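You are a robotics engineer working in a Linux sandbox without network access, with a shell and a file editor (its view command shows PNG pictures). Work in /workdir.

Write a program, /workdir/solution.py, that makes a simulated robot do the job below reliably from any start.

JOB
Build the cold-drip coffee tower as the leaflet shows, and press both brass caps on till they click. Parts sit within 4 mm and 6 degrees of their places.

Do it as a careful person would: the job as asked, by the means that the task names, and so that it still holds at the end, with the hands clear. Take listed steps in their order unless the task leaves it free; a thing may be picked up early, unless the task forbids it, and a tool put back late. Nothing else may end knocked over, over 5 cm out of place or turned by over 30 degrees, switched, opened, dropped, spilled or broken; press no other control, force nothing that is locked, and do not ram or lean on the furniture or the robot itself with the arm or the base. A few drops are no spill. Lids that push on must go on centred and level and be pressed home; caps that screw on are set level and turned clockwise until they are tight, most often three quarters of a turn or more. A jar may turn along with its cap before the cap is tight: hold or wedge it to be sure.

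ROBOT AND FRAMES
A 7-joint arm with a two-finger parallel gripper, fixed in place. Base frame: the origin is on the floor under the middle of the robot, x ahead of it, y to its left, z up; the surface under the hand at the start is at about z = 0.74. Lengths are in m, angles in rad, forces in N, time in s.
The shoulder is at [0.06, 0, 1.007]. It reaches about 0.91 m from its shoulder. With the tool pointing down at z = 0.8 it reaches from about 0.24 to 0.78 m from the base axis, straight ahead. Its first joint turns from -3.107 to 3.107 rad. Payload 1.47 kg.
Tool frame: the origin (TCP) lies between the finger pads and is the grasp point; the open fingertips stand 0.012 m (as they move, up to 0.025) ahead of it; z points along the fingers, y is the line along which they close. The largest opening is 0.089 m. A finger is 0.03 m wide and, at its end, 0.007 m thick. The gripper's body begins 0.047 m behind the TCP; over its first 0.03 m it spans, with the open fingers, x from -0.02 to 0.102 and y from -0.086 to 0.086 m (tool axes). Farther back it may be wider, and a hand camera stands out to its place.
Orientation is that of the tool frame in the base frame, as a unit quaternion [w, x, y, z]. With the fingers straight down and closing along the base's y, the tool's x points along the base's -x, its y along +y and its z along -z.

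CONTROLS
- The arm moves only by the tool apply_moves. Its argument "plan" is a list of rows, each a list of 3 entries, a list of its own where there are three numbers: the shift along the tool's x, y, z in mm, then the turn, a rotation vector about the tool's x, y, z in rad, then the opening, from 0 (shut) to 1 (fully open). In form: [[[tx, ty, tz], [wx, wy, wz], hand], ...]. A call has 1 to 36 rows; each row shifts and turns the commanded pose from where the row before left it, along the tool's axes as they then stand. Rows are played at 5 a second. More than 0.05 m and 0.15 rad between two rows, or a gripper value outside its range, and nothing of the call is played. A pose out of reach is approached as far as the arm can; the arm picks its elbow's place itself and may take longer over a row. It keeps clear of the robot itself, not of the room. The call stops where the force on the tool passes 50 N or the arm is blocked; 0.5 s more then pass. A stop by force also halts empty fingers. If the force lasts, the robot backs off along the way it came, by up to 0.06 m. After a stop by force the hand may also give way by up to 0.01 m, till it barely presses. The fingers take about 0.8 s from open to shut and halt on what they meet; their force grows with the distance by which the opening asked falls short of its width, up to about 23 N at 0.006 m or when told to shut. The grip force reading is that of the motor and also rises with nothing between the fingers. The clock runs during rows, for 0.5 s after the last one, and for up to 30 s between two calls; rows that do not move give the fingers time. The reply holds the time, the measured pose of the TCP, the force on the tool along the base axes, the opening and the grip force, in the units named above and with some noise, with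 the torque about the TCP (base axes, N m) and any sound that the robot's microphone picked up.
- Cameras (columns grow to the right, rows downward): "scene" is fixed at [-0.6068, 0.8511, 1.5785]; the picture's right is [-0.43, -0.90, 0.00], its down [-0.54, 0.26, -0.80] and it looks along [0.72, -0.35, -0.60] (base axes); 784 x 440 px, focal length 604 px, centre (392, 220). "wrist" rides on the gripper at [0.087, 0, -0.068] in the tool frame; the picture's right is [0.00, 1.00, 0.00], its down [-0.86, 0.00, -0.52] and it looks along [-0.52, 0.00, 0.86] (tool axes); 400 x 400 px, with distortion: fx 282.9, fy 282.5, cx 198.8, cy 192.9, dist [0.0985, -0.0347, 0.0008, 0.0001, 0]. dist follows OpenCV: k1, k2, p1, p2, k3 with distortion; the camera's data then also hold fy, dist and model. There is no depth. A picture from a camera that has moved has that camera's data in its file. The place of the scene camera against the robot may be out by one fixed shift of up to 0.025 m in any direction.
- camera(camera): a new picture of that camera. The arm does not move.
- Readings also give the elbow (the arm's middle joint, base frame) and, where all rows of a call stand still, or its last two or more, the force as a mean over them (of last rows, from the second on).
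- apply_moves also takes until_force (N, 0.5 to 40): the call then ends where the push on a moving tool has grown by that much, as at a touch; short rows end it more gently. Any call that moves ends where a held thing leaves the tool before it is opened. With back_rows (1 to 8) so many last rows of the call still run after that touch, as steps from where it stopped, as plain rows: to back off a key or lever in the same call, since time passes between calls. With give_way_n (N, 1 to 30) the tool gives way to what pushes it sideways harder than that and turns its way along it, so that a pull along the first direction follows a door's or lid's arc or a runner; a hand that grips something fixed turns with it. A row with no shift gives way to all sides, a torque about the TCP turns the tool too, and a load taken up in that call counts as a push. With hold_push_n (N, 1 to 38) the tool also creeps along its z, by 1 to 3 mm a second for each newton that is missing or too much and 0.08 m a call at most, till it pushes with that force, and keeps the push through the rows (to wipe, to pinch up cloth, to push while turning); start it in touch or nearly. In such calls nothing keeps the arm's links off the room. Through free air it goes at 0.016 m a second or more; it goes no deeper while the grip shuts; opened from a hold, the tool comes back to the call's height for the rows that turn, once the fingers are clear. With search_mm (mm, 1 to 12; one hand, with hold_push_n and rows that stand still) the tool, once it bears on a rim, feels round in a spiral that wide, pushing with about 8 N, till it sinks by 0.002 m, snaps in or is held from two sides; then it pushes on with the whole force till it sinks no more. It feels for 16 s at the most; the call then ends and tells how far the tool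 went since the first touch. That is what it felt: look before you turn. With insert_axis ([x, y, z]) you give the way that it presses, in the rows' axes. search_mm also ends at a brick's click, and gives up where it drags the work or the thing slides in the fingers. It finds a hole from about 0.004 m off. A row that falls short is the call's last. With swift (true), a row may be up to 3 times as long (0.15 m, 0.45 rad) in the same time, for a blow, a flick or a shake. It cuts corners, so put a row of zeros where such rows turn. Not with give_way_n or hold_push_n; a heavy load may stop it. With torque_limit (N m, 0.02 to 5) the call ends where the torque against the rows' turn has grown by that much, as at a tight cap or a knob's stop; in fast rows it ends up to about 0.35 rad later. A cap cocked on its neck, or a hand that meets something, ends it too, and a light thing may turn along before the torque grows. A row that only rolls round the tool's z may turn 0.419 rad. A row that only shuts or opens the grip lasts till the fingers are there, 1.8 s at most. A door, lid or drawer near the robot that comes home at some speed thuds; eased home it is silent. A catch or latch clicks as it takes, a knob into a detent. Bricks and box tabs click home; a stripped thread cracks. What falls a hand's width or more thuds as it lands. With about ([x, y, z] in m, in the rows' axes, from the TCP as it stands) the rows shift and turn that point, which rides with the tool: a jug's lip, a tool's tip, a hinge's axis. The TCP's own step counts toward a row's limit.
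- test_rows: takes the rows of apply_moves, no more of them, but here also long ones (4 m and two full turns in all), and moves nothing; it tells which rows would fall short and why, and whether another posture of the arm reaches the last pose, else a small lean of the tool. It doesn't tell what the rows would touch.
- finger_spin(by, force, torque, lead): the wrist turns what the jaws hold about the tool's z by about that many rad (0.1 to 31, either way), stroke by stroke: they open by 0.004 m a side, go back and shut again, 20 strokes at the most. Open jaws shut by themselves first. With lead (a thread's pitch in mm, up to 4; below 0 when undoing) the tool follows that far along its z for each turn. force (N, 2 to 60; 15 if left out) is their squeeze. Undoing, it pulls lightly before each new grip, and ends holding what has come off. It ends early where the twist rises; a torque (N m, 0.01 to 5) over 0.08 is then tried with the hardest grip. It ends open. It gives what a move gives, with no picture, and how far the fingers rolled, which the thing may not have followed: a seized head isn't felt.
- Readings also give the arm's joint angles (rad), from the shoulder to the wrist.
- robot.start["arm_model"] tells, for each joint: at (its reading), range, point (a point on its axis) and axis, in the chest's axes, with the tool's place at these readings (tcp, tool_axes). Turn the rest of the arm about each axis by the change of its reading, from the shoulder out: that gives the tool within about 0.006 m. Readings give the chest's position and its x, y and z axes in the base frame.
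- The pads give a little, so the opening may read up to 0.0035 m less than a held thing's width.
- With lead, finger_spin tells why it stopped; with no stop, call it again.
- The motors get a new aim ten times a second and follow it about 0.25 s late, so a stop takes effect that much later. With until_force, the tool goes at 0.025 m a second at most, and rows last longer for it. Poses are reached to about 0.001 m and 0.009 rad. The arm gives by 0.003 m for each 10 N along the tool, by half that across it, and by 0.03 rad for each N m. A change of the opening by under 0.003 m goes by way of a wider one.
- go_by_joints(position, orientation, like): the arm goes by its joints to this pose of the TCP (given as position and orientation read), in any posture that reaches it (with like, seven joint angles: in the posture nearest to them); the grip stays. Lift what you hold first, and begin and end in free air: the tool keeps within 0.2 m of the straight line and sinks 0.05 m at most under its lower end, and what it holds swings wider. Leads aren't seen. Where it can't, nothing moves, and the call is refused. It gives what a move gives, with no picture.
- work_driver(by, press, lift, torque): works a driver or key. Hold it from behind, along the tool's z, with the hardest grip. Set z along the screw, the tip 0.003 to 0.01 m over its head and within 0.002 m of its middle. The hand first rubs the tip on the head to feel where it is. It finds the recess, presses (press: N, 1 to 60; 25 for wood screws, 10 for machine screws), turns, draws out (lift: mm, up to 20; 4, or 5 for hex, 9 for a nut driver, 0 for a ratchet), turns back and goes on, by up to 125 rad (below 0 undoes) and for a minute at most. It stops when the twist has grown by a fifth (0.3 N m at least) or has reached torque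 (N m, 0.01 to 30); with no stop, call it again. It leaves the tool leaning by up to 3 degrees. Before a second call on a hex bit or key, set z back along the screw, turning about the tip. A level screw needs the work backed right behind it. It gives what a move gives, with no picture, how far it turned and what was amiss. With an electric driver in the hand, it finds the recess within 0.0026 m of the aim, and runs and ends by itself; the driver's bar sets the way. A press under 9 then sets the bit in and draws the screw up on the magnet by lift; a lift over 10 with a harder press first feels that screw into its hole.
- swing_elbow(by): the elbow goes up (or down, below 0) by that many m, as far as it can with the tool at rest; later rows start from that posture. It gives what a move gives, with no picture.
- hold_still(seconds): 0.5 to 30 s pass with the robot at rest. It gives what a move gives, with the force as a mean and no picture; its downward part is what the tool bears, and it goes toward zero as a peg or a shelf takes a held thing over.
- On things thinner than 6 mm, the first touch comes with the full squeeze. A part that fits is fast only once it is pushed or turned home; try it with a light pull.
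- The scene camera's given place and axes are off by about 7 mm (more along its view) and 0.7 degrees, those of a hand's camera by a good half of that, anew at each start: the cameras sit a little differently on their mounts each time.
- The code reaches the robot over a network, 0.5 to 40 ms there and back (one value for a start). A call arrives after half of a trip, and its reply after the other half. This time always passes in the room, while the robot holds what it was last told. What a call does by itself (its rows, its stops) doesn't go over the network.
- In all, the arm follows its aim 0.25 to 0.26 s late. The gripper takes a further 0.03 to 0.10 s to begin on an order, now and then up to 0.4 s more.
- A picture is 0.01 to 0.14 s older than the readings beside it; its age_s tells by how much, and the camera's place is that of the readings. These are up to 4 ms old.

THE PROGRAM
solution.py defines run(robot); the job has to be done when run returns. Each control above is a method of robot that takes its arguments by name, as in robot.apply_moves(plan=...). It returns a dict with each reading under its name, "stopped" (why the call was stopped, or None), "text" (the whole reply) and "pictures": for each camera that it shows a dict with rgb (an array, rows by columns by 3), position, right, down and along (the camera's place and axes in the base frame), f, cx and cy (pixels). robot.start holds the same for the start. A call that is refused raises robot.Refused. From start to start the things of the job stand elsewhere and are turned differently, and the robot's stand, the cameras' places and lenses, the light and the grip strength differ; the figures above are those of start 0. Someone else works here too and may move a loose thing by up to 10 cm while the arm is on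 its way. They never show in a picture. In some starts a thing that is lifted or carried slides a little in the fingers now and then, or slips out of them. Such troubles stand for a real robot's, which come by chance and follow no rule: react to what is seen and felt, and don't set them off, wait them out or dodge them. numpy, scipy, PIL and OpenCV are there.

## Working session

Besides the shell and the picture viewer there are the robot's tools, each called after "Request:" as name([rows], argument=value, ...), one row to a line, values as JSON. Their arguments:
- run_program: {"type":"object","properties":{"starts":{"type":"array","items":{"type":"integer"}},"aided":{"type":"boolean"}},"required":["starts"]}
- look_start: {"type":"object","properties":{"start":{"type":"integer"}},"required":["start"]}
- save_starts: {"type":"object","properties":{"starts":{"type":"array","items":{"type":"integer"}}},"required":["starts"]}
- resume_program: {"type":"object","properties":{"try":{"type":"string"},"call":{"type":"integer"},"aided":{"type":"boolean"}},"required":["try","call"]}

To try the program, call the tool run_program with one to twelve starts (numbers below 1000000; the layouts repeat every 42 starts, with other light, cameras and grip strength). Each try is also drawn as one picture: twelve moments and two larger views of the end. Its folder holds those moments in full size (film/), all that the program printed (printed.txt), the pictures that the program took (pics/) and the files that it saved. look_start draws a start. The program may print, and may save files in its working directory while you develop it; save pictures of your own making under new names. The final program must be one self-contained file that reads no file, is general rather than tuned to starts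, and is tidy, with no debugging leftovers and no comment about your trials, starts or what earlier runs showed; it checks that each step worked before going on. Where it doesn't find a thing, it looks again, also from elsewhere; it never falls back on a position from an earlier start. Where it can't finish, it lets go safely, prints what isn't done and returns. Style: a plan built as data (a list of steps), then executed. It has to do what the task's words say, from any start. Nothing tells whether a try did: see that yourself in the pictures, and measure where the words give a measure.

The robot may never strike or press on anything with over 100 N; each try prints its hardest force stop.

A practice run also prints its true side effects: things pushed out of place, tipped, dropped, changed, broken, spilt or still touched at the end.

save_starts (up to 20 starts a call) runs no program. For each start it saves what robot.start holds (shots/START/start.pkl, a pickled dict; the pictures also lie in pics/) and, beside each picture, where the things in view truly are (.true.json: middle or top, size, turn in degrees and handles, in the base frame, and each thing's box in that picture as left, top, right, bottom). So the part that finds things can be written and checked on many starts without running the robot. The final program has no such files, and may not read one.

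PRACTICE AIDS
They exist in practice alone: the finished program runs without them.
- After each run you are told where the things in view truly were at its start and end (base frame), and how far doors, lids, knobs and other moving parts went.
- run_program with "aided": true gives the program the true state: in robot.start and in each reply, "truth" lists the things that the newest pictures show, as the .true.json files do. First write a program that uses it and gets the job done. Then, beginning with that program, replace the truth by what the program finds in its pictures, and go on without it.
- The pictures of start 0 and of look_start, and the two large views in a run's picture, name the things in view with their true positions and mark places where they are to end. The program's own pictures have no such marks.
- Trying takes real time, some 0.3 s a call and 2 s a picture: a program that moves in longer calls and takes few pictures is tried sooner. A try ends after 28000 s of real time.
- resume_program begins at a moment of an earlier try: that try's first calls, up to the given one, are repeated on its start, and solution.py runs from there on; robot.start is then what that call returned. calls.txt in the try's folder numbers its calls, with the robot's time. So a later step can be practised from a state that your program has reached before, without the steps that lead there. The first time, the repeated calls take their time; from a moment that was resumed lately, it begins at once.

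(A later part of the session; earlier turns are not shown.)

```bash
cd /workdir; cat src/c_room.py src/d_arm.py
```

```text
# ---------------------------------------------------------------- room to move

SHOULDER = np.array([0.06, 0.0, 1.007])
UPPER_ARM, FOREARM, WRIST_OFFSET, HAND = 0.298, 0.351, 0.076, 0.247
FINGER = ((0, 7), (10, 8.5), (20, 10), (35, 16), (46, 24), (54, 30), (61, 36), (75, 42))  # mm from the tip, thickness
PALM = ((0, -50, -82, 35), (0, 0, -82, 35), (0, 50, -82, 35), (0, 0, -130, 48), (0, 0, -185, 48),
        (0, 0, -245, 55), (93, 0, -78, 32), (60, 0, -120, 30))  # balls: x, y, z, radius in mm
PAD = 11  # mm from the fingertips to where the pads hold best


def bearing(point):
    return np.arctan2(point[1] - SHOULDER[1], point[0] - SHOULDER[0])


def hand(yaw, lean=0.0):
    """The tool's axes: fingers down, the camera's side toward yaw, the fingers leant that way."""
    return turn(z=yaw) @ turn(y=-lean) @ DOWN


def tipping(axis):
    """The rotation vector that takes the vertical to this axis."""
    return unit(np.cross(UP, axis + [1e-9, 0, 0])) * np.arccos(np.clip(axis[2], -1, 1))


def to_polar(tool):
    """Bearing, radius, height, yaw and two tilts of the tool, as seen from the shoulder."""
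    heading = bearing(tool.p)
    axes = turn(z=-heading) @ tool.R @ DOWN
    tilt = tipping(axes[:, 2])
    yaw = Pose(tool.p, turn(*-tilt) @ axes).yaw
    return np.array([heading, length(tool.p[:2] - SHOULDER[:2]), tool.p[2], yaw, tilt[0], tilt[1]])


def from_polar(polar):
    heading, radius, height, yaw, *tilt = polar
    place = np.r_[SHOULDER[:2], 0] + turn(z=heading) @ [radius, 0, height]
    return Pose(place, turn(z=heading) @ turn(*tilt) @ hand(yaw))


def wrist_of(tool):
    axis = tool.R[:, 2]
    inward = SHOULDER - tool.p
    return tool.p - HAND * axis + WRIST_OFFSET * unit(inward - (inward @ axis) * axis)


def spare_reach(tool):
    """How far the arm is from being stretched out or folded up."""
    span = length(wrist_of(tool) - SHOULDER)
    return min(UPPER_ARM + FOREARM - span, span - 0.17)


def strain(tool, lift):
    """How awkward the arm's posture is from this pose up to lift above it."""
    spare = min(spare_reach(tool), spare_reach(tool.raised(lift)))
    if spare < 0.004:
        return np.inf
    yaw, aside, inward = to_polar(tool)[3:]
    tilt = np.hypot(aside, inward + 0.2)
    if abs(yaw) > 2.6 or tilt > 1.5 or inward < -0.8:
        return np.inf
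    return 3 * max(0, 1 - spare / 0.025) ** 2 + 0.1 * yaw ** 2 + 0.5 * tilt + 3 * max(0, tilt - 0.8) ** 2


def drawn_in(polar):
    """The same pose, nearer to the shoulder if it is too far."""
    polar = polar.copy()
    while polar[1] > 0.45 and spare_reach(from_polar(polar)) < 0.004:
        polar[1] -= 0.004
    return polar


def arm_points(tool):
    """Points along the forearm and the upper arm, with the elbow up."""
    wrist = wrist_of(tool)
    span, way = length(wrist - SHOULDER), unit(wrist - SHOULDER)
    along = (UPPER_ARM ** 2 - FOREARM ** 2 + span ** 2) / (2 * span)
    elbow = SHOULDER + along * way + np.sqrt(max(UPPER_ARM ** 2 - along ** 2, 0)) * unit(UP - way[2] * way)
    return np.linspace(wrist, elbow, 7)


def hand_balls(opening):
    """The hand as rows of x, y, z, radius and the clearance that it should have."""
    tip = tip_depth(opening) / MM
    fingers = [(x, side * (opening / MM / 2 + out), tip - back, 0, 4 + back / 8)
               for side in (-1, 1) for x in np.linspace(-15, 15, 5) for back, out in ((0, 0), *FINGER)]
    return np.array(fingers + [(*ball, 22) for ball in PALM]) * MM


def is_near(tool, other):
    return length(tool.p - other.p) < 0.012 and abs(tool.R[:, 1] @ other.R[:, 1]) > 0.9


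def beyond(*gaps):
    """The signed distance from a solid, given those from its faces."""
    gaps = np.stack(gaps, -1)
    return length(np.maximum(gaps, 0)) + np.minimum(gaps.max(-1), 0)


def distance_to(thing, points):
    """From points to a thing; an upright one counts as reaching down to the table."""
    x, y, z = np.moveaxis(thing.pose.inward(points) / MM, -1, 0)
    if thing.name == "leaflet":
        return MM * beyond(np.abs(x) - 210, z * np.cos(LEAFLET_SLOPE) - y * np.sin(LEAFLET_SLOPE) - 4, z - 266)
    shape = thing.shape
    under = -z - (1000 if thing.pose.tilt < 0.5 else 0)
    gaps = [beyond(np.abs(x) - dx, np.abs(y - at) - dy, z - high, under) for at, dx, dy, high in shape.boxes]
    for at, radius, _, high in shape.drums:
        out = np.hypot(x - at, y)
        hollow = shape.bore - out if 0 < shape.bore < radius else under
        gaps.append(beyond(out - radius, hollow, z - high))
    return MM * np.min(gaps, 0)


class Room:
    """The space that the things leave for the arm."""

    def __init__(self, things, snags=()):
        self.things, self.snags = things, snags
        kit = [thing.middle for thing in things if thing.name != "leaflet"] + [SHOULDER]
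        self.border = ConvexHull(np.vstack([point + circle(0.07, 0, 8) for point in kit])[:, :2]).equations

    def leeway(self, tools, opening, load=(), margin=0.0):
        """For each tool pose the least clearance, as a share of the one wished for; load is held points."""
        balls = np.vstack([hand_balls(opening), *([*point, 0, 0.005] for point in load)])
        centres = np.array([np.vstack([tool.outward(balls[:, :3]), arm_points(tool)]) for tool in tools])
        radii, wishes = np.vstack([balls[:, 3:], np.tile([0.05, 0.03], (centres.shape[1] - len(balls), 1))]).T
        gaps = np.min([distance_to(thing, centres) for thing in self.things], 0)
        gaps = np.minimum(gaps, centres[..., 2] - TABLE + 2 * MM * (radii == 0))
        return np.minimum(((gaps - radii) / (wishes + margin)).min(1), 1)

    def trespass(self, tool):
        """How far the camera or the wrist goes low outside the kit, where strange things may stand."""
        points = tool.outward(np.array(PALM[3:-1])[:, :3] * MM)
        out = (points[:, :2] @ self.border[:, :2].T + self.border[:, 2]).max(1)
        return max(0.0, np.minimum(out + 0.03, TABLE + 0.2 - points[:, 2]).max())

    def costs(self, tools, opening, lift):
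        """How awkward each tool pose is to come down to from lift above it; infinite where it can't be done."""
        costs = np.array([strain(tool, lift) + 3 * sum(is_near(tool, snag) for snag in self.snags) for tool in tools])
        reached = np.flatnonzero(np.isfinite(costs))
        if len(reached):
            leeway = self.leeway([tools[i] for i in reached], opening)
            trespass = np.array([self.trespass(tools[i]) for i in reached])
            costs[reached] += np.where(leeway > 0.2, 10 * (1 - leeway) ** 2 + 30 * trespass, np.inf)
        return costs

    def route(self, start, goal, opening, load=(), sag=0.0):
        """Tool poses up from start, over everything and down to goal, both polar; the load may slide down by sag."""
        def leeway(*corners):
            tools = [from_polar(corners[0]), *sweep(corners[0], corners[-1], 4)]
            return self.leeway(tools, opening, [*load, *(point + UP * sag for point in load)], 0.015).min()

        near = length(from_polar(start).p[:2] - from_polar(goal).p[:2]) < 0.03 and abs(start[3] - goal[3]) < 0.4
        wishes = leeway(start), min(leeway(start), leeway(goal)) if near else 1, leeway(goal)
        hang = max([0.025, *(point[2] for point in load)])
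        lowest = max(min(start[2], goal[2]), 0 if near else TABLE + 0.095 + hang)
        options = []
        for height in np.arange(min(lowest, 1.25), 1.26, 0.025):
            up, over = (drawn_in(np.r_[end[:2], max(end[2], height), end[3:]]) for end in (start, goal))
            legs = (start, up), (up, over), (over, goal)
            options.append((max(wish - leeway(*leg) for leg, wish in zip(legs, wishes)), height, legs))
            if options[-1][0] < 0.1:
                break
        lack, _, legs = min(options)
        if lack > 0.6:
            raise Trouble("there is no free way for the arm")
        return [tool for leg in legs for tools in [sweep(*leg)] for tool in tools + tools[-1:]]


def sweep(start, goal, per_row=1):
    """Tool poses from one polar pose to another, as far apart as the rows of a call may be."""
    change = goal - start
    shift = length(change[:3] * [max(start[1], goal[1]), 1, 1])
    twist = abs(change[0] + change[3]) + length(change[4:]) + abs(change[0]) * max(length(start[4:]), length(goal[4:]))
    count = per_row * int(np.ceil(max(shift / 0.04, twist / 0.13)))
    return [from_polar(start + change * (i + 1) / count) for i in range(count)]


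class Grip(NamedTuple):
    cost: float
    tool: Pose    # in the part's frame
    width: float  # of the part between the pads
    play: float   # between each pad and the part as the fingers come down

    @property
    def opening(self):
        return self.width + 2 * self.play


def grips_at(cost, axes, offset, height, width):
    """A roomy and a tight grip with the pads at this offset and height in the part's frame, in mm."""
    place = np.array([offset, 0, height]) * MM - axes[:, 2] * (tip_depth(width * MM) - PAD * MM)
    return [Grip(cost + risk, Pose(place, axes), width * MM, play * MM) for play, risk in ((6, 0), (3, 1))]


@cache
def grips(shape):
    """Ways to hold an upright part, the surest first."""
    hold, options = shape.hold, []
    for lean in np.linspace(-0.6, 0.6, 17 if shape.is_round else 13):
        cost = 2 * abs(lean) + 6 * lean ** 2
        if shape.is_round:
            lowest = hold.floor + PAD * np.cos(lean) + 15 * abs(np.sin(lean))
            for offset in (0, -9, 9):
                options += grips_at(cost + abs(offset) / 3, hand(0, lean), offset,
                                    max(hold.tip + PAD / np.cos(lean), lowest), hold.width)
            continue
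        rolls = 0, -0.08, 0.08, -0.14, 0.14, -0.21, 0.21, -0.28, 0.28
        offsets = 0, -18, 18, -36, 36, -52, 52, -67, 67
        for roll, offset, bite in itertools.product(rolls, offsets, (10, 6.5, 3.5)):
            height = hold.top - bite - hold.width / 2 * abs(np.tan(roll)) + PAD * np.cos(lean)
            options += grips_at(cost + 18 * abs(roll) + (offset / 35) ** 2 + (10 - bite) ** 2 / 25,
                                turn(x=roll) @ hand(0, lean), offset - PAD * np.sin(lean), height, hold.width)
    return sorted(options, key=COST)


@cache
def cross_grips(shape):
    """Ways to hold a toppled round part: across its widest drum, from any side."""
    _, radius, low, high = shape.drums[0]
    options = []
    leans, rolls = np.radians(np.arange(-180, 180, 6)), np.radians(np.arange(-30, 31, 10))
    for lean, roll, along, shallow in itertools.product(leans, rolls, (0, -0.27, 0.27, 0.42), (0, 6)):
        sunk = PAD * abs(np.sin(lean)) + 15 * abs(np.cos(lean))  # how far the fingers reach past the axis
        offset = -np.sign(lean) * min(shallow + max(0, sunk + 2 - radius), sunk - 4)
        spin = Pose(np.zeros(3), turn(z=roll))
        options += [grip._replace(tool=spin @ grip.tool) for grip in grips_at(
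            4 * along ** 2 + 4 * abs(roll) + shallow / 6, hand(0, lean), offset, low + (0.5 + along) * (high - low), 2 * radius)]
    return sorted((grip for grip in options if grip.tool.inward(shape.hull)[:, 2].min() > -0.036), key=COST)


def lean_of(tool):
    return np.arctan2(tool.R[2, 0], -tool.R[2, 2])


def stance(shape, grip, tilt):
    """The tool's pose over a spot for setting a part down at a tilt; the part may tip the last bit by itself."""
    swing = -np.copysign(tilt, lean_of(grip.tool))
    if shape.is_round:
        foot = length(shape.hull[shape.hull[:, 2] == 0]).max()
        tips_back = 0.8 if shape.is_flat else 0.4 * np.arctan(2 * foot / shape.height)
        give = (0.05 if shape.is_flat else 0.3) if tilt else tips_back
        lean = lean_of(grip.tool) + swing
        swing += np.clip(np.clip(lean, -0.4, 0.6) - lean, -give, give)
    part = Pose(np.zeros(3), turn(*swing * grip.tool.R[:, 1]))
    tool = part @ grip.tool
    lowest = min(part.outward(shape.hull)[:, 2].min(), tool.outward(hand_balls(grip.opening)[:, :3])[:, 2].min() - 2 * MM)
    return tool.shifted(-np.r_[part.outward(UP * shape.height / 2)[:2], lowest])


def likenesses(shape, pose):
    """The poses in which a part looks the same; for a round one on its side, those whose y is level."""
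    axis = pose.R[:, 2]
    on_side = shape.is_round and abs(axis[2]) < UPRIGHT
    axes = turn(z=np.arctan2(axis[1], axis[0])) @ turn(y=pose.tilt) if on_side else pose.R
    return [Pose(pose.p, axes @ spin) for spin in spins(np.pi / 18 if shape.is_round and not on_side else np.pi)]


def headroom(shape):
    """How far above its grip the hand is clear of a part and sees it."""
    return max(0.055, shape.height - shape.hold.tip * MM + 0.02)


def best_tool(room, shape, pose, in_part, opening, lift):
    """The cost and the tool's pose for holding a part at this pose, given the tool's pose in the part's frame."""
    tools = [like @ in_part for like in likenesses(shape, pose)]
    costs = room.costs(tools, opening, lift)
    return costs.min(), tools[costs.argmin()]


def seating_tool(room, step, seat, grip):
    return best_tool(room, SHAPES[step.part], seat, grip.tool, grip.width + 2 * MM, (step.travel + 20) * MM)


class Take(NamedTuple):
    """A way to pick a part up."""
    cost: float
    part: Thing = None
    grip: Grip = None
    tool: Pose = None


def take_with(room, part, grip):
    cost, tool = best_tool(room, part.shape, part.pose, grip.tool, grip.opening, headroom(part.shape))
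    return Take(cost + grip.cost, part, grip, tool)


def best_take(room, part, step=None, seat=None):
    """The best way to take an upright part; given a step and its seat, one with which it can be seated too."""
    best = Take(np.inf)
    for grip in grips(part.shape) if part.is_upright else ():
        if grip.cost >= best.cost:
            break
        take = take_with(room, part, grip)
        if step and take.cost < best.cost:
            take = take._replace(cost=take.cost + seating_tool(room, step, seat, grip)[0])
        best = min(best, take, key=COST)
    return best


# ---------------------------------------------------------------- the arm

class Arm:
    """The robot's controls, in terms of tool poses."""

    def __init__(self, robot):
        self.robot, self.mount = robot, Mount()
        self.jaws = OPEN
        self.sounds = []
        self.read(robot.start)
        self.aim = self.pose  # the commanded pose

    def read(self, reply):
        w, x, y, z = reply["orientation"]
        self.pose = Pose(np.array(reply["position"]), Rotation.from_quat([x, y, z, w]).as_matrix())
        self.force = np.array(reply.get("mean force", reply["contact_force"]))
        self.opening, self.stopped = reply["opening"], reply["stopped"]
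        self.joints = np.array(reply["joint angles"])
        if reply.get("heard"):
            self.sounds.append(str(reply["heard"]))

    @property
    def polar(self):
        polar = to_polar(self.aim)
        polar[3] = wrap(polar[3] + self.joints[6]) - self.joints[6]
        return polar

    def follow(self, tools, **options):
        """Commands the poses, one a row; tells whether the arm got through without a stop."""
        for first in range(0, len(tools), 36):
            path = [self.aim, *tools[first:first + 36]]
            moves = [before.inverse() @ after for before, after in zip(path, path[1:])]
            rows = [[(move.p / MM).tolist(), rotvec(move.R).tolist(), min(1.0, self.jaws / OPEN)] for move in moves]
            self.read(self.robot.apply_moves(plan=rows, **options))
            self.aim = path[-1]
            lag = self.pose.p - self.aim.p
            if not self.stopped and length(lag) > (6 + length(self.force)) * MM:
                self.stopped = "it fell short"
            if self.stopped:
                way = unit(path[-1].p - path[0].p)
                self.aim = self.aim.shifted(way * (way @ lag)) if "on the row's line" in self.stopped else self.pose
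                return False
            if length(self.force) < 2 and len(rows) > 3:
                self.aim = Pose(self.aim.p + 0.3 * lag, self.aim.R @ turn(*0.3 * rotvec(self.aim.R.T @ self.pose.R)))
        return True

    def settle(self):
        self.read(self.robot.hold_still(seconds=0.5))
        self.aim = self.pose

    def untwist(self):
        """Brings the joints back to their plain posture; the tool must be high in free air."""
        like = self.joints * [0, 1, 0, 1, 0, 1, 0] + [self.polar[0], 0, 0, 0, 0, 0, -self.polar[3]]
        x, y, z, w = Rotation.from_matrix(self.pose.R).as_quat().tolist()
        self.read(self.robot.go_by_joints(position=self.pose.p.tolist(), orientation=[w, x, y, z], like=like.tolist()))
        self.aim = self.pose

    def line(self, goal, step=0.02, rest=0, **options):
        """Goes straight to the goal and stays there for some rows."""
        shift, twist = goal.p - self.aim.p, rotvec(self.aim.R.T @ goal.R)
        count = max(1, int(np.ceil(max(length(shift) / step, length(twist) / 0.1))))
        shares = np.minimum(np.arange(1, count + rest + 1) / count, 1)
        return self.follow([Pose(self.aim.p + s * shift, self.aim.R @ turn(*s * twist)) for s in shares], **options)

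    def ease(self, goal, until_force=5):
        """Goes gently to the goal or to a touch, making up for how far the tool is off its aim."""
        amended = Pose(goal.p + self.aim.p - self.pose.p, goal.R @ self.pose.R.T @ self.aim.R)
        return self.line(amended, step=0.002, until_force=until_force)

    def set_jaws(self, opening):
        self.jaws = opening
        self.follow([self.aim] * 2)

    def look(self):
        picture = self.robot.camera(camera="wrist")["pictures"]["wrist"]
        return View(picture, self.pose, self.opening, self.mount)
```

```bash
cd /workdir; cat src/e_bench.py; cat dev/wrap.py; cat inj.sh sumlog.sh ed.py
```

```text
# ---------------------------------------------------------------- what is where

DETOUR = 2.5  # the cost of having to take a part once more


class Bench:
    """What is known of the things: the tower so far, the loose parts and the fixtures."""

    def __init__(self, base):
        self.base = base
        self.fitted = {}  # by the step that fitted them
        self.loose, self.fixtures = [], []
        self.mat_tint = None
        self.ground = self.insets = None  # points of the table within the kit, and how far within
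        self.snags = []  # tool poses at which a grip has failed
        self.first_views, self.first_parts = [], []  # the kit as it was at the start
        self.axes = {}  # which way each kind of part pointed when it was last let go

    @property
    def tower(self):
        return [self.base, *self.fitted.values()]

    @property
    def things(self):
        return self.tower + self.loose + self.fixtures

    @property
    def vessels(self):
        return [part for part in self.loose + self.tower if part.shape.bore]

    def vessel_of(self, part):
        """The open vessel that a part has fallen into, if any."""
        points = part.pose.outward(part.shape.hull)
        for vessel in self.vessels:
            inside = vessel.pose.inward(points)
            inside = inside[inside[:, 2] < vessel.shape.height - 3 * MM]
            if len(inside) and inside[:, 2].min() > 0 and length(inside[:, :2]).max() < (vessel.shape.bore + 3) * MM:
                return vessel if part.shape.radius < vessel.shape.bore * MM else None

    def room(self, *without):
        return Room([thing for thing in self.things if thing not in without], self.snags)

    def missing(self):
        names = [thing.name for thing in self.things]
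        return [name for name in PARTS if names.count(name) < SHAPES[name].count]

    def drawn_place(self, step):
        """Where the leaflet has the step's part."""
        return self.base.pose @ Pose(np.array([step.side * PIN, 0, step.height * MM]), np.eye(3))

    def seat(self, step):
        """Where the step's part goes, given how the parts under it have come to sit."""
        place = self.drawn_place(step)
        offsets = {done.side: self.drawn_place(done).inward(thing.pose.outward(UP * thing.shape.height)) * [1, 1, 0]
                   for done, thing in self.fitted.items() if done.part == step.on and step.side in (0, done.side)}
        if not offsets:
            return place
        skew = (offsets[1][1] - offsets[-1][1]) / (2 * PIN) if len(offsets) == 2 else 0
        return place @ Pose(np.mean(list(offsets.values()), 0), turn(z=skew))

    def leads(self, views, clues, centre, radius):
        """Where the missing parts may be around centre, the likeliest first; toppled ones are sought in the clues."""
        centre, found, leads = np.r_[centre[:2], TABLE], [], []
        floors = [(centre, radius)]
        for plate in self.tower:
            if plate.shape.boxes and distance_to(plate, centre) < radius:
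                middle, top = plate.pose.p if radius > 0.1 else centre, plate.pose.p[2] + plate.shape.boxes[0][3] * MM
                floors += [(np.r_[middle[:2], height], min(radius, 0.12)) for height in (top, top - 12 * MM)]
        vessels = [vessel for vessel in self.vessels if distance_to(vessel, centre) < radius]
        floors += [(vessel.pose.outward(UP * (vessel.shape.drums[0][2] + 5) * MM), 0.03) for vessel in vessels]
        known = self.loose + [part for part in self.tower if part.shape.is_round]
        clues = [clue.without([part for part in known if part not in vessels]) for clue in clues]
        for name in self.missing():
            found += find_upright(views, name, centre, radius, self.mat_tint, self.things)
            for floor in floors if SHAPES[name].is_round else ():
                found += map(self.weigh, find_fallen(views, clues, name, *floor, self.mat_tint, self.things))
        for thing in sorted(found, key=SCORE, reverse=True):
            taken = any(overlap(thing, other) for other in self.tower + self.loose + leads
                        if other is not self.vessel_of(thing))
            if thing.score > GONE / 2 and not taken and not self.is_stranger(thing):
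                leads.append(thing)
        return leads

    def weigh(self, thing):
        """Scores a find lower if it floats, is sunk into something, or has turned end for end."""
        points = thing.pose.outward(thing.shape.hull)
        gap = min(points[:, 2].min() - TABLE, *(distance_to(other, points).min() for other in self.things))
        thing.score *= np.interp(gap / MM, (-9, -3.5, 1.5, 5), (0, 1, 1, 0.75))
        thing.score *= np.interp(thing.pose.R[:, 2] @ self.axes.get(thing.name, UP), (-0.9, -0.5), (0.8, 1))
        return thing

    def is_at_home(self, thing):
        return any(first.name == thing.name and length(thing.middle - first.middle) < 6 * MM
                   for first in self.first_parts)

    def is_stranger(self, thing):
        """Whether a find is something else that has been there from the start."""
        return not self.is_at_home(thing) and outline_match(self.first_views, [thing])[0] > 0.6 * thing.score

    def changes(self, views):
        return [view.since(min(self.first_views, key=lambda first: length(first.camera.p - view.camera.p)))
                for view in views]

    def search(self, views, clues, centre, radius):
        """Counts the missing parts that show well as found."""
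        for thing in self.leads(views, clues, centre, radius):
            if thing.score > FOUND and thing.name in self.missing():
                self.loose.append(thing)

    def find_on_seat(self, views, step, least_score):
        """Counts the step's part as fitted if it shows on its seat; else tells how it may be stuck there."""
        part = Thing(step.part, self.seat(step))
        home = find_nearby(views, part, disc(0, 3 * MM, MM), [np.eye(3)], self.things, (1, 1, 0.05, 0, 0, 1))
        shifts = np.vstack([disc(UP * height * MM, 0.012, 0.002) for height in np.arange(0, step.travel + 6, 2)])
        tilts = [np.eye(3), *(turn(*axis) for angle in (0.1, 0.2, 0.35) for axis in circle(angle, 0, 8))]
        stuck = find_nearby(views, part, shifts, tilts, self.things)
        if home.score > max(least_score, 0.75 * stuck.score) and length(home.pose.p - part.pose.p) < 4.5 * MM:
            self.fitted[step] = home
        return rate(views, stuck, self.mat_tint, self.things)

    def is_gone(self, views, thing):
        score, in_sight = outline_match(views, [thing], self.things)
        return in_sight > 0.5 and score < GONE

    def forget_moved(self, views):
        """Forgets the loose parts that the views show to have gone, and tells which."""
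        gone = [thing for thing in self.loose if self.is_gone(views, thing)]
        self.loose = [thing for thing in self.loose if thing not in gone]
        return gone

    def move_tower(self, pose):
        before = self.base.pose
        for thing in self.tower:
            thing.pose = nudged(thing.pose, np.r_[pose.p - before.p, 0, 0, pose.yaw - before.yaw], before.p, np.eye(3))

    def follow_tower(self, views):
        """Fits the tower to the views; tells whether it is where it was taken to be."""
        before = self.base.pose
        fit(views, self.tower, (1, 1, 0, 0, 0, 0.5), self.things)
        self.base.score, in_sight = outline_match(views, self.tower, self.things)
        if self.base.score < FOUND:
            self.move_tower(before)
        return self.base.score >= FOUND or in_sight < 0.25

    def refind_tower(self, views):
        """Finds the tower after a shift, and forgets its newest parts if they have come off."""
        before = self.base.pose
        outline = np.vstack([thing.outline_in(before) for thing in self.tower])
        outline = thinned(outline[unhidden(views[-1], before.outward(outline[:, :3]), self.tower)], 80)
        options = []
        for pose in [before, *best_poses(views, outline, disc(before.p, 0.13, 3 * MM),
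                                         [turn(z=angle) @ before.R for angle in np.radians(np.arange(-88, 91, 2))], 4)]:
            self.move_tower(pose)
            self.follow_tower(views)
            options.append((-self.base.score, self.base.pose))
        cost, pose = min(options, key=COST)
        self.move_tower(pose if -cost > FOUND else before)
        while -cost > FOUND and self.fitted and self.is_gone(views, self.tower[-1]):
            self.fitted.popitem()

    def room_at(self, step, without=None):
        """The room as it will be when the step's turn has come."""
        earlier = [done for done in PLAN[:PLAN.index(step)] if done.action == "fit"]
        used = {done.part for done in earlier} - {step.part}
        tower = [Thing(done.part, self.drawn_place(done)) for done in earlier]
        loose = [thing for thing in self.loose if thing.name not in used and thing is not without]
        return Room([self.base, *tower, *loose, *self.fixtures])

    def free_spots(self, part, footprint):
        """Places on the table for a part, the roomiest first."""
        others = [thing for thing in self.things if thing is not part]
        setting = (0.3 * np.minimum(distance_to(self.base, self.ground), 0.12) + np.minimum(self.insets, 0.06)
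                   - 2 / 3 * (length(self.ground[:, :2] - SHOULDER[:2]) - 0.45) ** 2)
        for other in others:
            if other in self.loose and not other.is_upright:
                setting += np.minimum(distance_to(other, self.ground), 0.14)
        spots = []
        for spin in spins(np.pi if part.shape.is_round else np.pi / 12, np.pi):
            points = self.ground[:, None] + footprint @ spin.T
            gaps = np.min([distance_to(other, points).min(1) for other in others], 0)
            merit = np.minimum(gaps, 0.05) + setting
            spots += [(-merit[i], Pose(self.ground[i], spin)) for i in np.flatnonzero(gaps > 0.008)]
        return [pose for _, pose in sorted(spots, key=COST)[:150]]

    def parking(self, part, grip):
        """The cost and the tool's pose for setting a part down: upright, or else on its side or its edge."""
        best = self.parking_at(part, grip, 0)
        if best[0] > DETOUR and abs(lean_of(grip.tool)) > 0.7:
            cost, tool = self.parking_at(part, grip, 1.2 if part.shape.is_flat else np.pi / 2)
            best = min(best, (cost + DETOUR, tool), key=COST)
        return best

    def parking_at(self, part, grip, tilt):
        """Finds a spot where a part can be set down at this tilt, and is easy to take again."""
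        step = next(step for step in PLAN if step.part == part.name)
        room, shape = self.room(part), SHAPES[part.name]
        in_spot = stance(shape, grip, tilt)
        if not -0.9 < lean_of(in_spot) < 1.5:
            return np.inf, None
        later, again, footprint = self.room_at(step, part), grips(shape)[0].tool, shape.hull
        if tilt:
            foot = -(in_spot @ grip.tool.inverse()).R[:, 2]
            later, again = room, Pose(UP * (shape.radius + 0.02), hand(np.arctan2(foot[1], foot[0]), 0.75))
            footprint = circle(np.hypot(shape.radius, shape.height / 2), 0, 24)
        best = np.inf, None
        for rank, spot in enumerate(self.free_spots(part, footprint)):
            likes = likenesses(shape, spot)
            now = room.costs([like @ in_spot for like in likes], grip.width + 8 * MM, headroom(shape))
            then = later.costs([like @ again for like in likes], grip.width + 12 * MM, 0.05)
            costs = now + (then if tilt else then.min()) + 0.02 * rank
            best = min(best, (costs.min(), likes[costs.argmin()] @ in_spot), key=COST)
            if best[0] < 0.02 * rank + 0.6:
                break
        return best

    def turning(self, part, parking=None):
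        """The best way to take a part so as to stand it up, or to bring it where parking says."""
        room, takes, parking = self.room(part), {}, parking or self.parking
        for grip in cross_grips(part.shape):
            lean = round(lean_of(grip.tool), 2)
            if grip.cost < takes.setdefault(lean, Take(np.inf)).cost:
                takes[lean] = min(takes[lean], take_with(room, part, grip), key=COST)
        best = Take(np.inf)
        for take in sorted(takes.values(), key=COST):
            if take.cost + 0.6 < best.cost:
                best = min(best, take._replace(cost=take.cost + parking(part, take.grip)[0]), key=COST)
        return best

    def hindrance(self, part):
        """The way to take the nearest loose part that crowds this one."""
        points = part.pose.outward(part.shape.hull)
        gaps = [(distance_to(other, points).min(), other) for other in self.loose if other is not part]
        takes = (best_take(self.room(other), other) if other.is_upright else self.turning(other)
                 for gap, other in sorted(gaps, key=COST) if gap < 0.05)
        return next((take for take in takes if take.cost < np.inf), None)

    def way_out(self, part):
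        """The short shift that gives a part most room within reach; one on its side can only roll."""
        points, others = part.pose.outward(part.shape.hull), self.room(part).things
        aside = 0.025 * unit(np.cross(part.pose.R[:, 2], UP))
        ways = circle(0.025, 0, 12) if part.is_upright else (aside, -aside)
        return max(ways, key=lambda way: min(distance_to(other, points + way).min() for other in others)
                   - max(0.65, length((part.middle + way - SHOULDER)[:2])))

    def mark_ground(self):
        border = ConvexHull([thing.pose.p[:2] + aside[:2] for thing in [self.base, *self.loose]
                             for aside in circle(0.02, 0, 6)]).equations
        points = disc(self.base.pose.p, 0.45, 0.015)
        insets = -(points[:, :2] @ border[:, :2].T + border[:, 2]).max(1)
        self.ground, self.insets = points[insets > 0], insets[insets > 0]

    def find_stands(self, views):
        for name, kept in (("rack", "shelf"), ("peg board", "dark post")):
            parts = [thing for thing in self.loose if kept in thing.name]
            stand = parts and find_stand(views, name, parts, self.things)
            if stand and stand.score > FOUND:
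                self.fixtures.append(stand)




# ================= dev wrapper =================
import pickle as _pk, sys as _sys, time as _time, traceback as _tb
np.set_printoptions(suppress=True,linewidth=200,precision=1)
_NAME={'tower base':'base','coffee beaker':'beaker','brass dripper':'dripper'}
_DROP={}
class _D: dropped=set(); seen={}; truth=None; shots=[]; last=None; log=None; b=None; step=None; t=0
def _say(*a): print(f'{_D.t:6.1f}',*a,file=_D.log,flush=True)
def _who(n=2):
    f=_sys._getframe(n); out=[]
    while f and len(out)<3:
        if isinstance(f.f_locals.get('self'),Builder) and not f.f_code.co_name.startswith(('_','<')): out.append(f.f_code.co_name)
        f=f.f_back
    return '<'.join(out)
def _true(t):
    c=[x for x in _D.truth or [] if _NAME.get(x['name'],x['name'])==t.name]
    if not c: return ''
    x=min(c,key=lambda x:length(t.middle-x['centre'])); return f"dT={(t.middle-x['centre'])*1000} tiltT={x['tilt']}"
def _desc(t): return f"{t.name} s={t.score:.2f} at {t.middle*1000} tilt {np.degrees(t.pose.tilt):.1f} {_true(t)}"
class _Proxy:
    def __init__(s,r): s.r=r; s.start=r.start; s.Refused=r.Refused; _D.truth=r.start.get('truth'); _D.last=r.start; s.n=0
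    def __getattr__(s,name):
        def call(**kw):
            s.n+=1; drop=False
            if name=='apply_moves' and _DROP and _D.b.held and _who()=='go_over<travel<seat_held' and _D.step not in _D.dropped:
                _D.dropped.add(_D.step); rng=np.random.default_rng(int(_D.b.arm.pose.p[0]**2*1e9)); drop=rng.random()<_DROP.get(_D.b.held.name,0)
                if drop:
                    P=kw['plan']; k=int(rng.integers(0,max(1,min(12,len(P)-5)))); w=min(1,(_D.b.arm.opening+.008)/OPEN)
                    kw['plan']=P[:k]+[[a,b,w] for a,b,c in P[k:k+3]]+[[[0,0,0],[0,0,0],c] for c in (w,w,0,0)]; _say('INJECT',_D.b.held.name,k,len(P))
            try: r=getattr(s.r,name)(**kw)
            except s.Refused as e: _say('REFUSED',name,e); raise
            if drop: r=dict(r,stopped='the held thing left the tool')
            _D.truth=r.get('truth',_D.truth)
            for x in r.get('truth',[]):
                old=_D.seen.setdefault(x['name'],[]); nm=_NAME.get(x['name'],x['name']); c=np.array(x['centre'])
                if all(length(o-c)>.004 for o in old):
                    if nm in SHAPES and len(old)>=SHAPES[nm].count and not (_D.b.held and _D.b.held.name==nm): _say(f'#{s.n} TRUTH MOVED',nm,'to',c*1000,'tilt',x['tilt'])
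                    old.append(c)
            if name=='camera':
                b=_D.b; st=[(t.name,t.pose.p,t.pose.R,t is b.held) for t in b.bench.things] if b and b.bench else []
                _D.shots.append(dict(n=s.n,who=_who(),step=tuple(_D.step or ()),pictures=r['pictures'],truth=_D.truth,things=st,grip=b.held and tuple(b.grip.tool),last={k:v for k,v in _D.last.items() if k not in('pictures','truth')},mount=(b.arm.mount.pose.p,b.arm.mount.pose.R,b.arm.mount.zoom)))
                _say(f'#{s.n} look',_who())
            elif 'position' in r:
                _D.last=r; _D.t=r['time']; _D.n=s.n
            return r
        return call
def _patch(cls,name,after):
    old=getattr(cls,name)
    def _new(self,*a,**k):
        out=old(self,*a,**k); after(self,out,*a,**k); return out
    setattr(cls,name,_new)
def _after_follow(arm,out,tools,**k):
    L=_D.last; g=tools[-1]; extra=[l for l in L['text'].split('\n') if l.split(':')[0] not in L and l.strip() and not l.startswith(('joints allow','stopped'))]
    _say(f"#{_D.n} {_who(3)} n={len(tools)} p={arm.pose.p*1000} err={(arm.pose.p-g.p)*1000} {np.degrees(length(rotvec(g.R.T@arm.pose.R))):.1f}d F={arm.force} w={arm.opening*1000:.1f}/{arm.jaws*1000:.0f}",k or '',(arm.stopped or '').replace('the force on the tool changed by as much as was asked','TOUCH').split('; the commanded')[0],' '.join(extra)[:200],'HEARD '+str(L['heard']) if L.get('heard') else '')
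_patch(Arm,'follow',_after_follow)
def _after_survey(b,out):
    m=b.arm.mount; _say('mount',(m.pose.p-Mount().pose.p)*1000,rotvec(m.pose.R@Mount().pose.R.T)*1000,f'{m.zoom:.4f}','missing',b.bench.missing(),'cpu',_time.process_time())
    for t in b.bench.things: _say('   ',_desc(t))
_patch(Builder,'survey',_after_survey)
_fit=fit
def fit(views,group,*a,**k):
    before=group[0].pose; mid=group[0].middle; out=_fit(views,group,*a,**k); f=_sys._getframe(1)
    if isinstance(f.f_locals.get('self'),(Builder,Bench)) and f.f_code.co_name!='follow_held':
        t=group[0]; sc=outline_match(views,group,_D.b.bench.things)
        _say('    fit',f.f_code.co_name,t.name,'moved',(t.middle-mid)*1000,np.degrees(rotvec(t.pose.R@before.R.T)),f's={sc[0]:.2f}/{sc[1]:.2f} tilt {np.degrees(t.pose.tilt):.1f}',_true(t))
    return out
_fh=Builder.follow_held
def _follow_held(b,view,g):
    was=view.tool@g.tool.inverse(); _fh(b,view,g); t=b.held
    _say('    HELD',t.name,'moved',(t.pose.p-was.p)@view.tool.R*1000,np.degrees(rotvec(t.pose.R@was.R.T))@view.tool.R,'s=%.2f/%.2f'%outline_match([view],[t],b.bench.things),f'tilt {np.degrees(t.pose.tilt):.1f}',_true(t))
Builder.follow_held=_follow_held
_patch(Builder,'lower',lambda b,o,tool,tr:_say('    LOWER',b.held.name,o,(b.arm.pose.p-tool.p)*1000))
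_patch(Builder,'check_seat',lambda b,o,step:_say('    SEATED',_desc(b.bench.fitted[step]),'off',(b.bench.fitted[step].pose.p-b.bench.drawn_place(step).p)*1000))
_patch(Bench,'leads',lambda b,o,v,c,ce,r:_D.step and b.missing() and [_say(f'    LEAD r={r} c={len(c)}',_desc(t)) for t in o[:2]])
_patch(Builder,'feel_mouth',lambda b,o,t:_say('    FELT',_desc(t)))
_pick=Builder.pick
def _pick2(b,take):
    _say('    TAKE',take.part.name,f'cost {take.cost:.1f}/{take.grip.cost:.1f}',take.grip.tool.p*1000,np.degrees(tipping(-take.grip.tool.R[:,2])[:2]),f'lean {lean_of(take.tool):.2f}',f'w {take.grip.opening*1000:.0f} spare {spare_reach(take.tool)*1000:.0f} yaw {to_polar(take.tool)[3]:.1f}'); return _pick(b,take)
Builder.pick=_pick2
def _step(name):
    old=getattr(Builder,name)
    def _new(self,step,*a,**k):
        _D.step=step; _say('==',*step[:3]); return old(self,step,*a,**k)
    setattr(Builder,name,_new)
_step('fit'); _step('press')
_patch(Builder,'__init__',lambda b,o,r:setattr(_D,'b',b))
_patch(Arm,'untwist',lambda a,o:_say('UNTWIST',a.joints*10,a.pose.p*1000,a.stopped))
_fn=find_nearby
def find_nearby(views,t,*a,**k):
    o=_fn(views,t,*a,**k); _say('    near',_desc(o),'off',(o.pose.p-t.pose.p)*1000); return o
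_patch(Trouble,'__init__',lambda e,o,*a:_say('TROUBLE',*a))
_print=print
def print(*a,**k):
    if k or not isinstance(a[0],Exception) and not (str(a[0]).startswith('not done') and _D.seen.setdefault('nd',a[0])!=a[0]): _print(*a,**k)
_run=run
def run(robot):
    _D.log=open('log.txt','w')
    try: _run(_Proxy(robot))
    except Exception: _say(_tb.format_exc()); print(_tb.format_exc()[-600:])
    finally:
        _pk.dump(_D.shots,open('shots.pkl','wb')); print('t',_D.t,'pics',len(_D.shots),'cpu',round(_time.process_time()))
#!/bin/bash
cd /workdir; ./mk.sh; echo "_DROP={'beaker':.3,'dark post':.25,'pale post':.15,'dripper':.4,'water flask':.3,'brass cap':.6,'dark shelf':.5,'pale shelf':.5,'grounds cup':.3,'mesh filter':.8,'drip ring':.8,'flask lid':.9}" >> solution.py
#!/bin/bash
for d in runs/$1*; do echo "-- $d"; grep -h -E "TROUBLE|TRUTH MOVED|REFUSED|Error|INJECT|FELT|LOWER.*False|draw_out.*hold" $d/log.txt | sed -E 's/ p=.*HEARD/ HEARD/; s/TRUTH MOVED/>/; s/TROUBLE/!/; s/the arm was stopped on its way: stopped in row [0-9]+: the held.*/REAL SLIP/; s/the arm was stopped on its way: //; s/; the comm.*//; s/\. +/ /g; s/\.\]/]/; s/^ *([0-9]+)\.[0-9] +/\1 /' | grep -v "! the held thing left the tool" | uniq -f1 | head -${2:-8} | cut -c1-110; done
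def sub(f,*pairs):
    f='/workdir/'+f; s=open(f).read()
    for o,n in zip(pairs[::2],pairs[1::2]):
        assert s.count(o)==1,(s.count(o),o); s=s.replace(o,n)
    open(f,'w').write(s)
def span(f,a,b,new):
    f='/workdir/'+f; s=open(f).read(); assert s.count(a)==1,(s.count(a),a); i=s.index(a); j=len(s) if b is None else s.index(b,i+len(a)); open(f,'w').write(s[:i]+new+s[j:])
```

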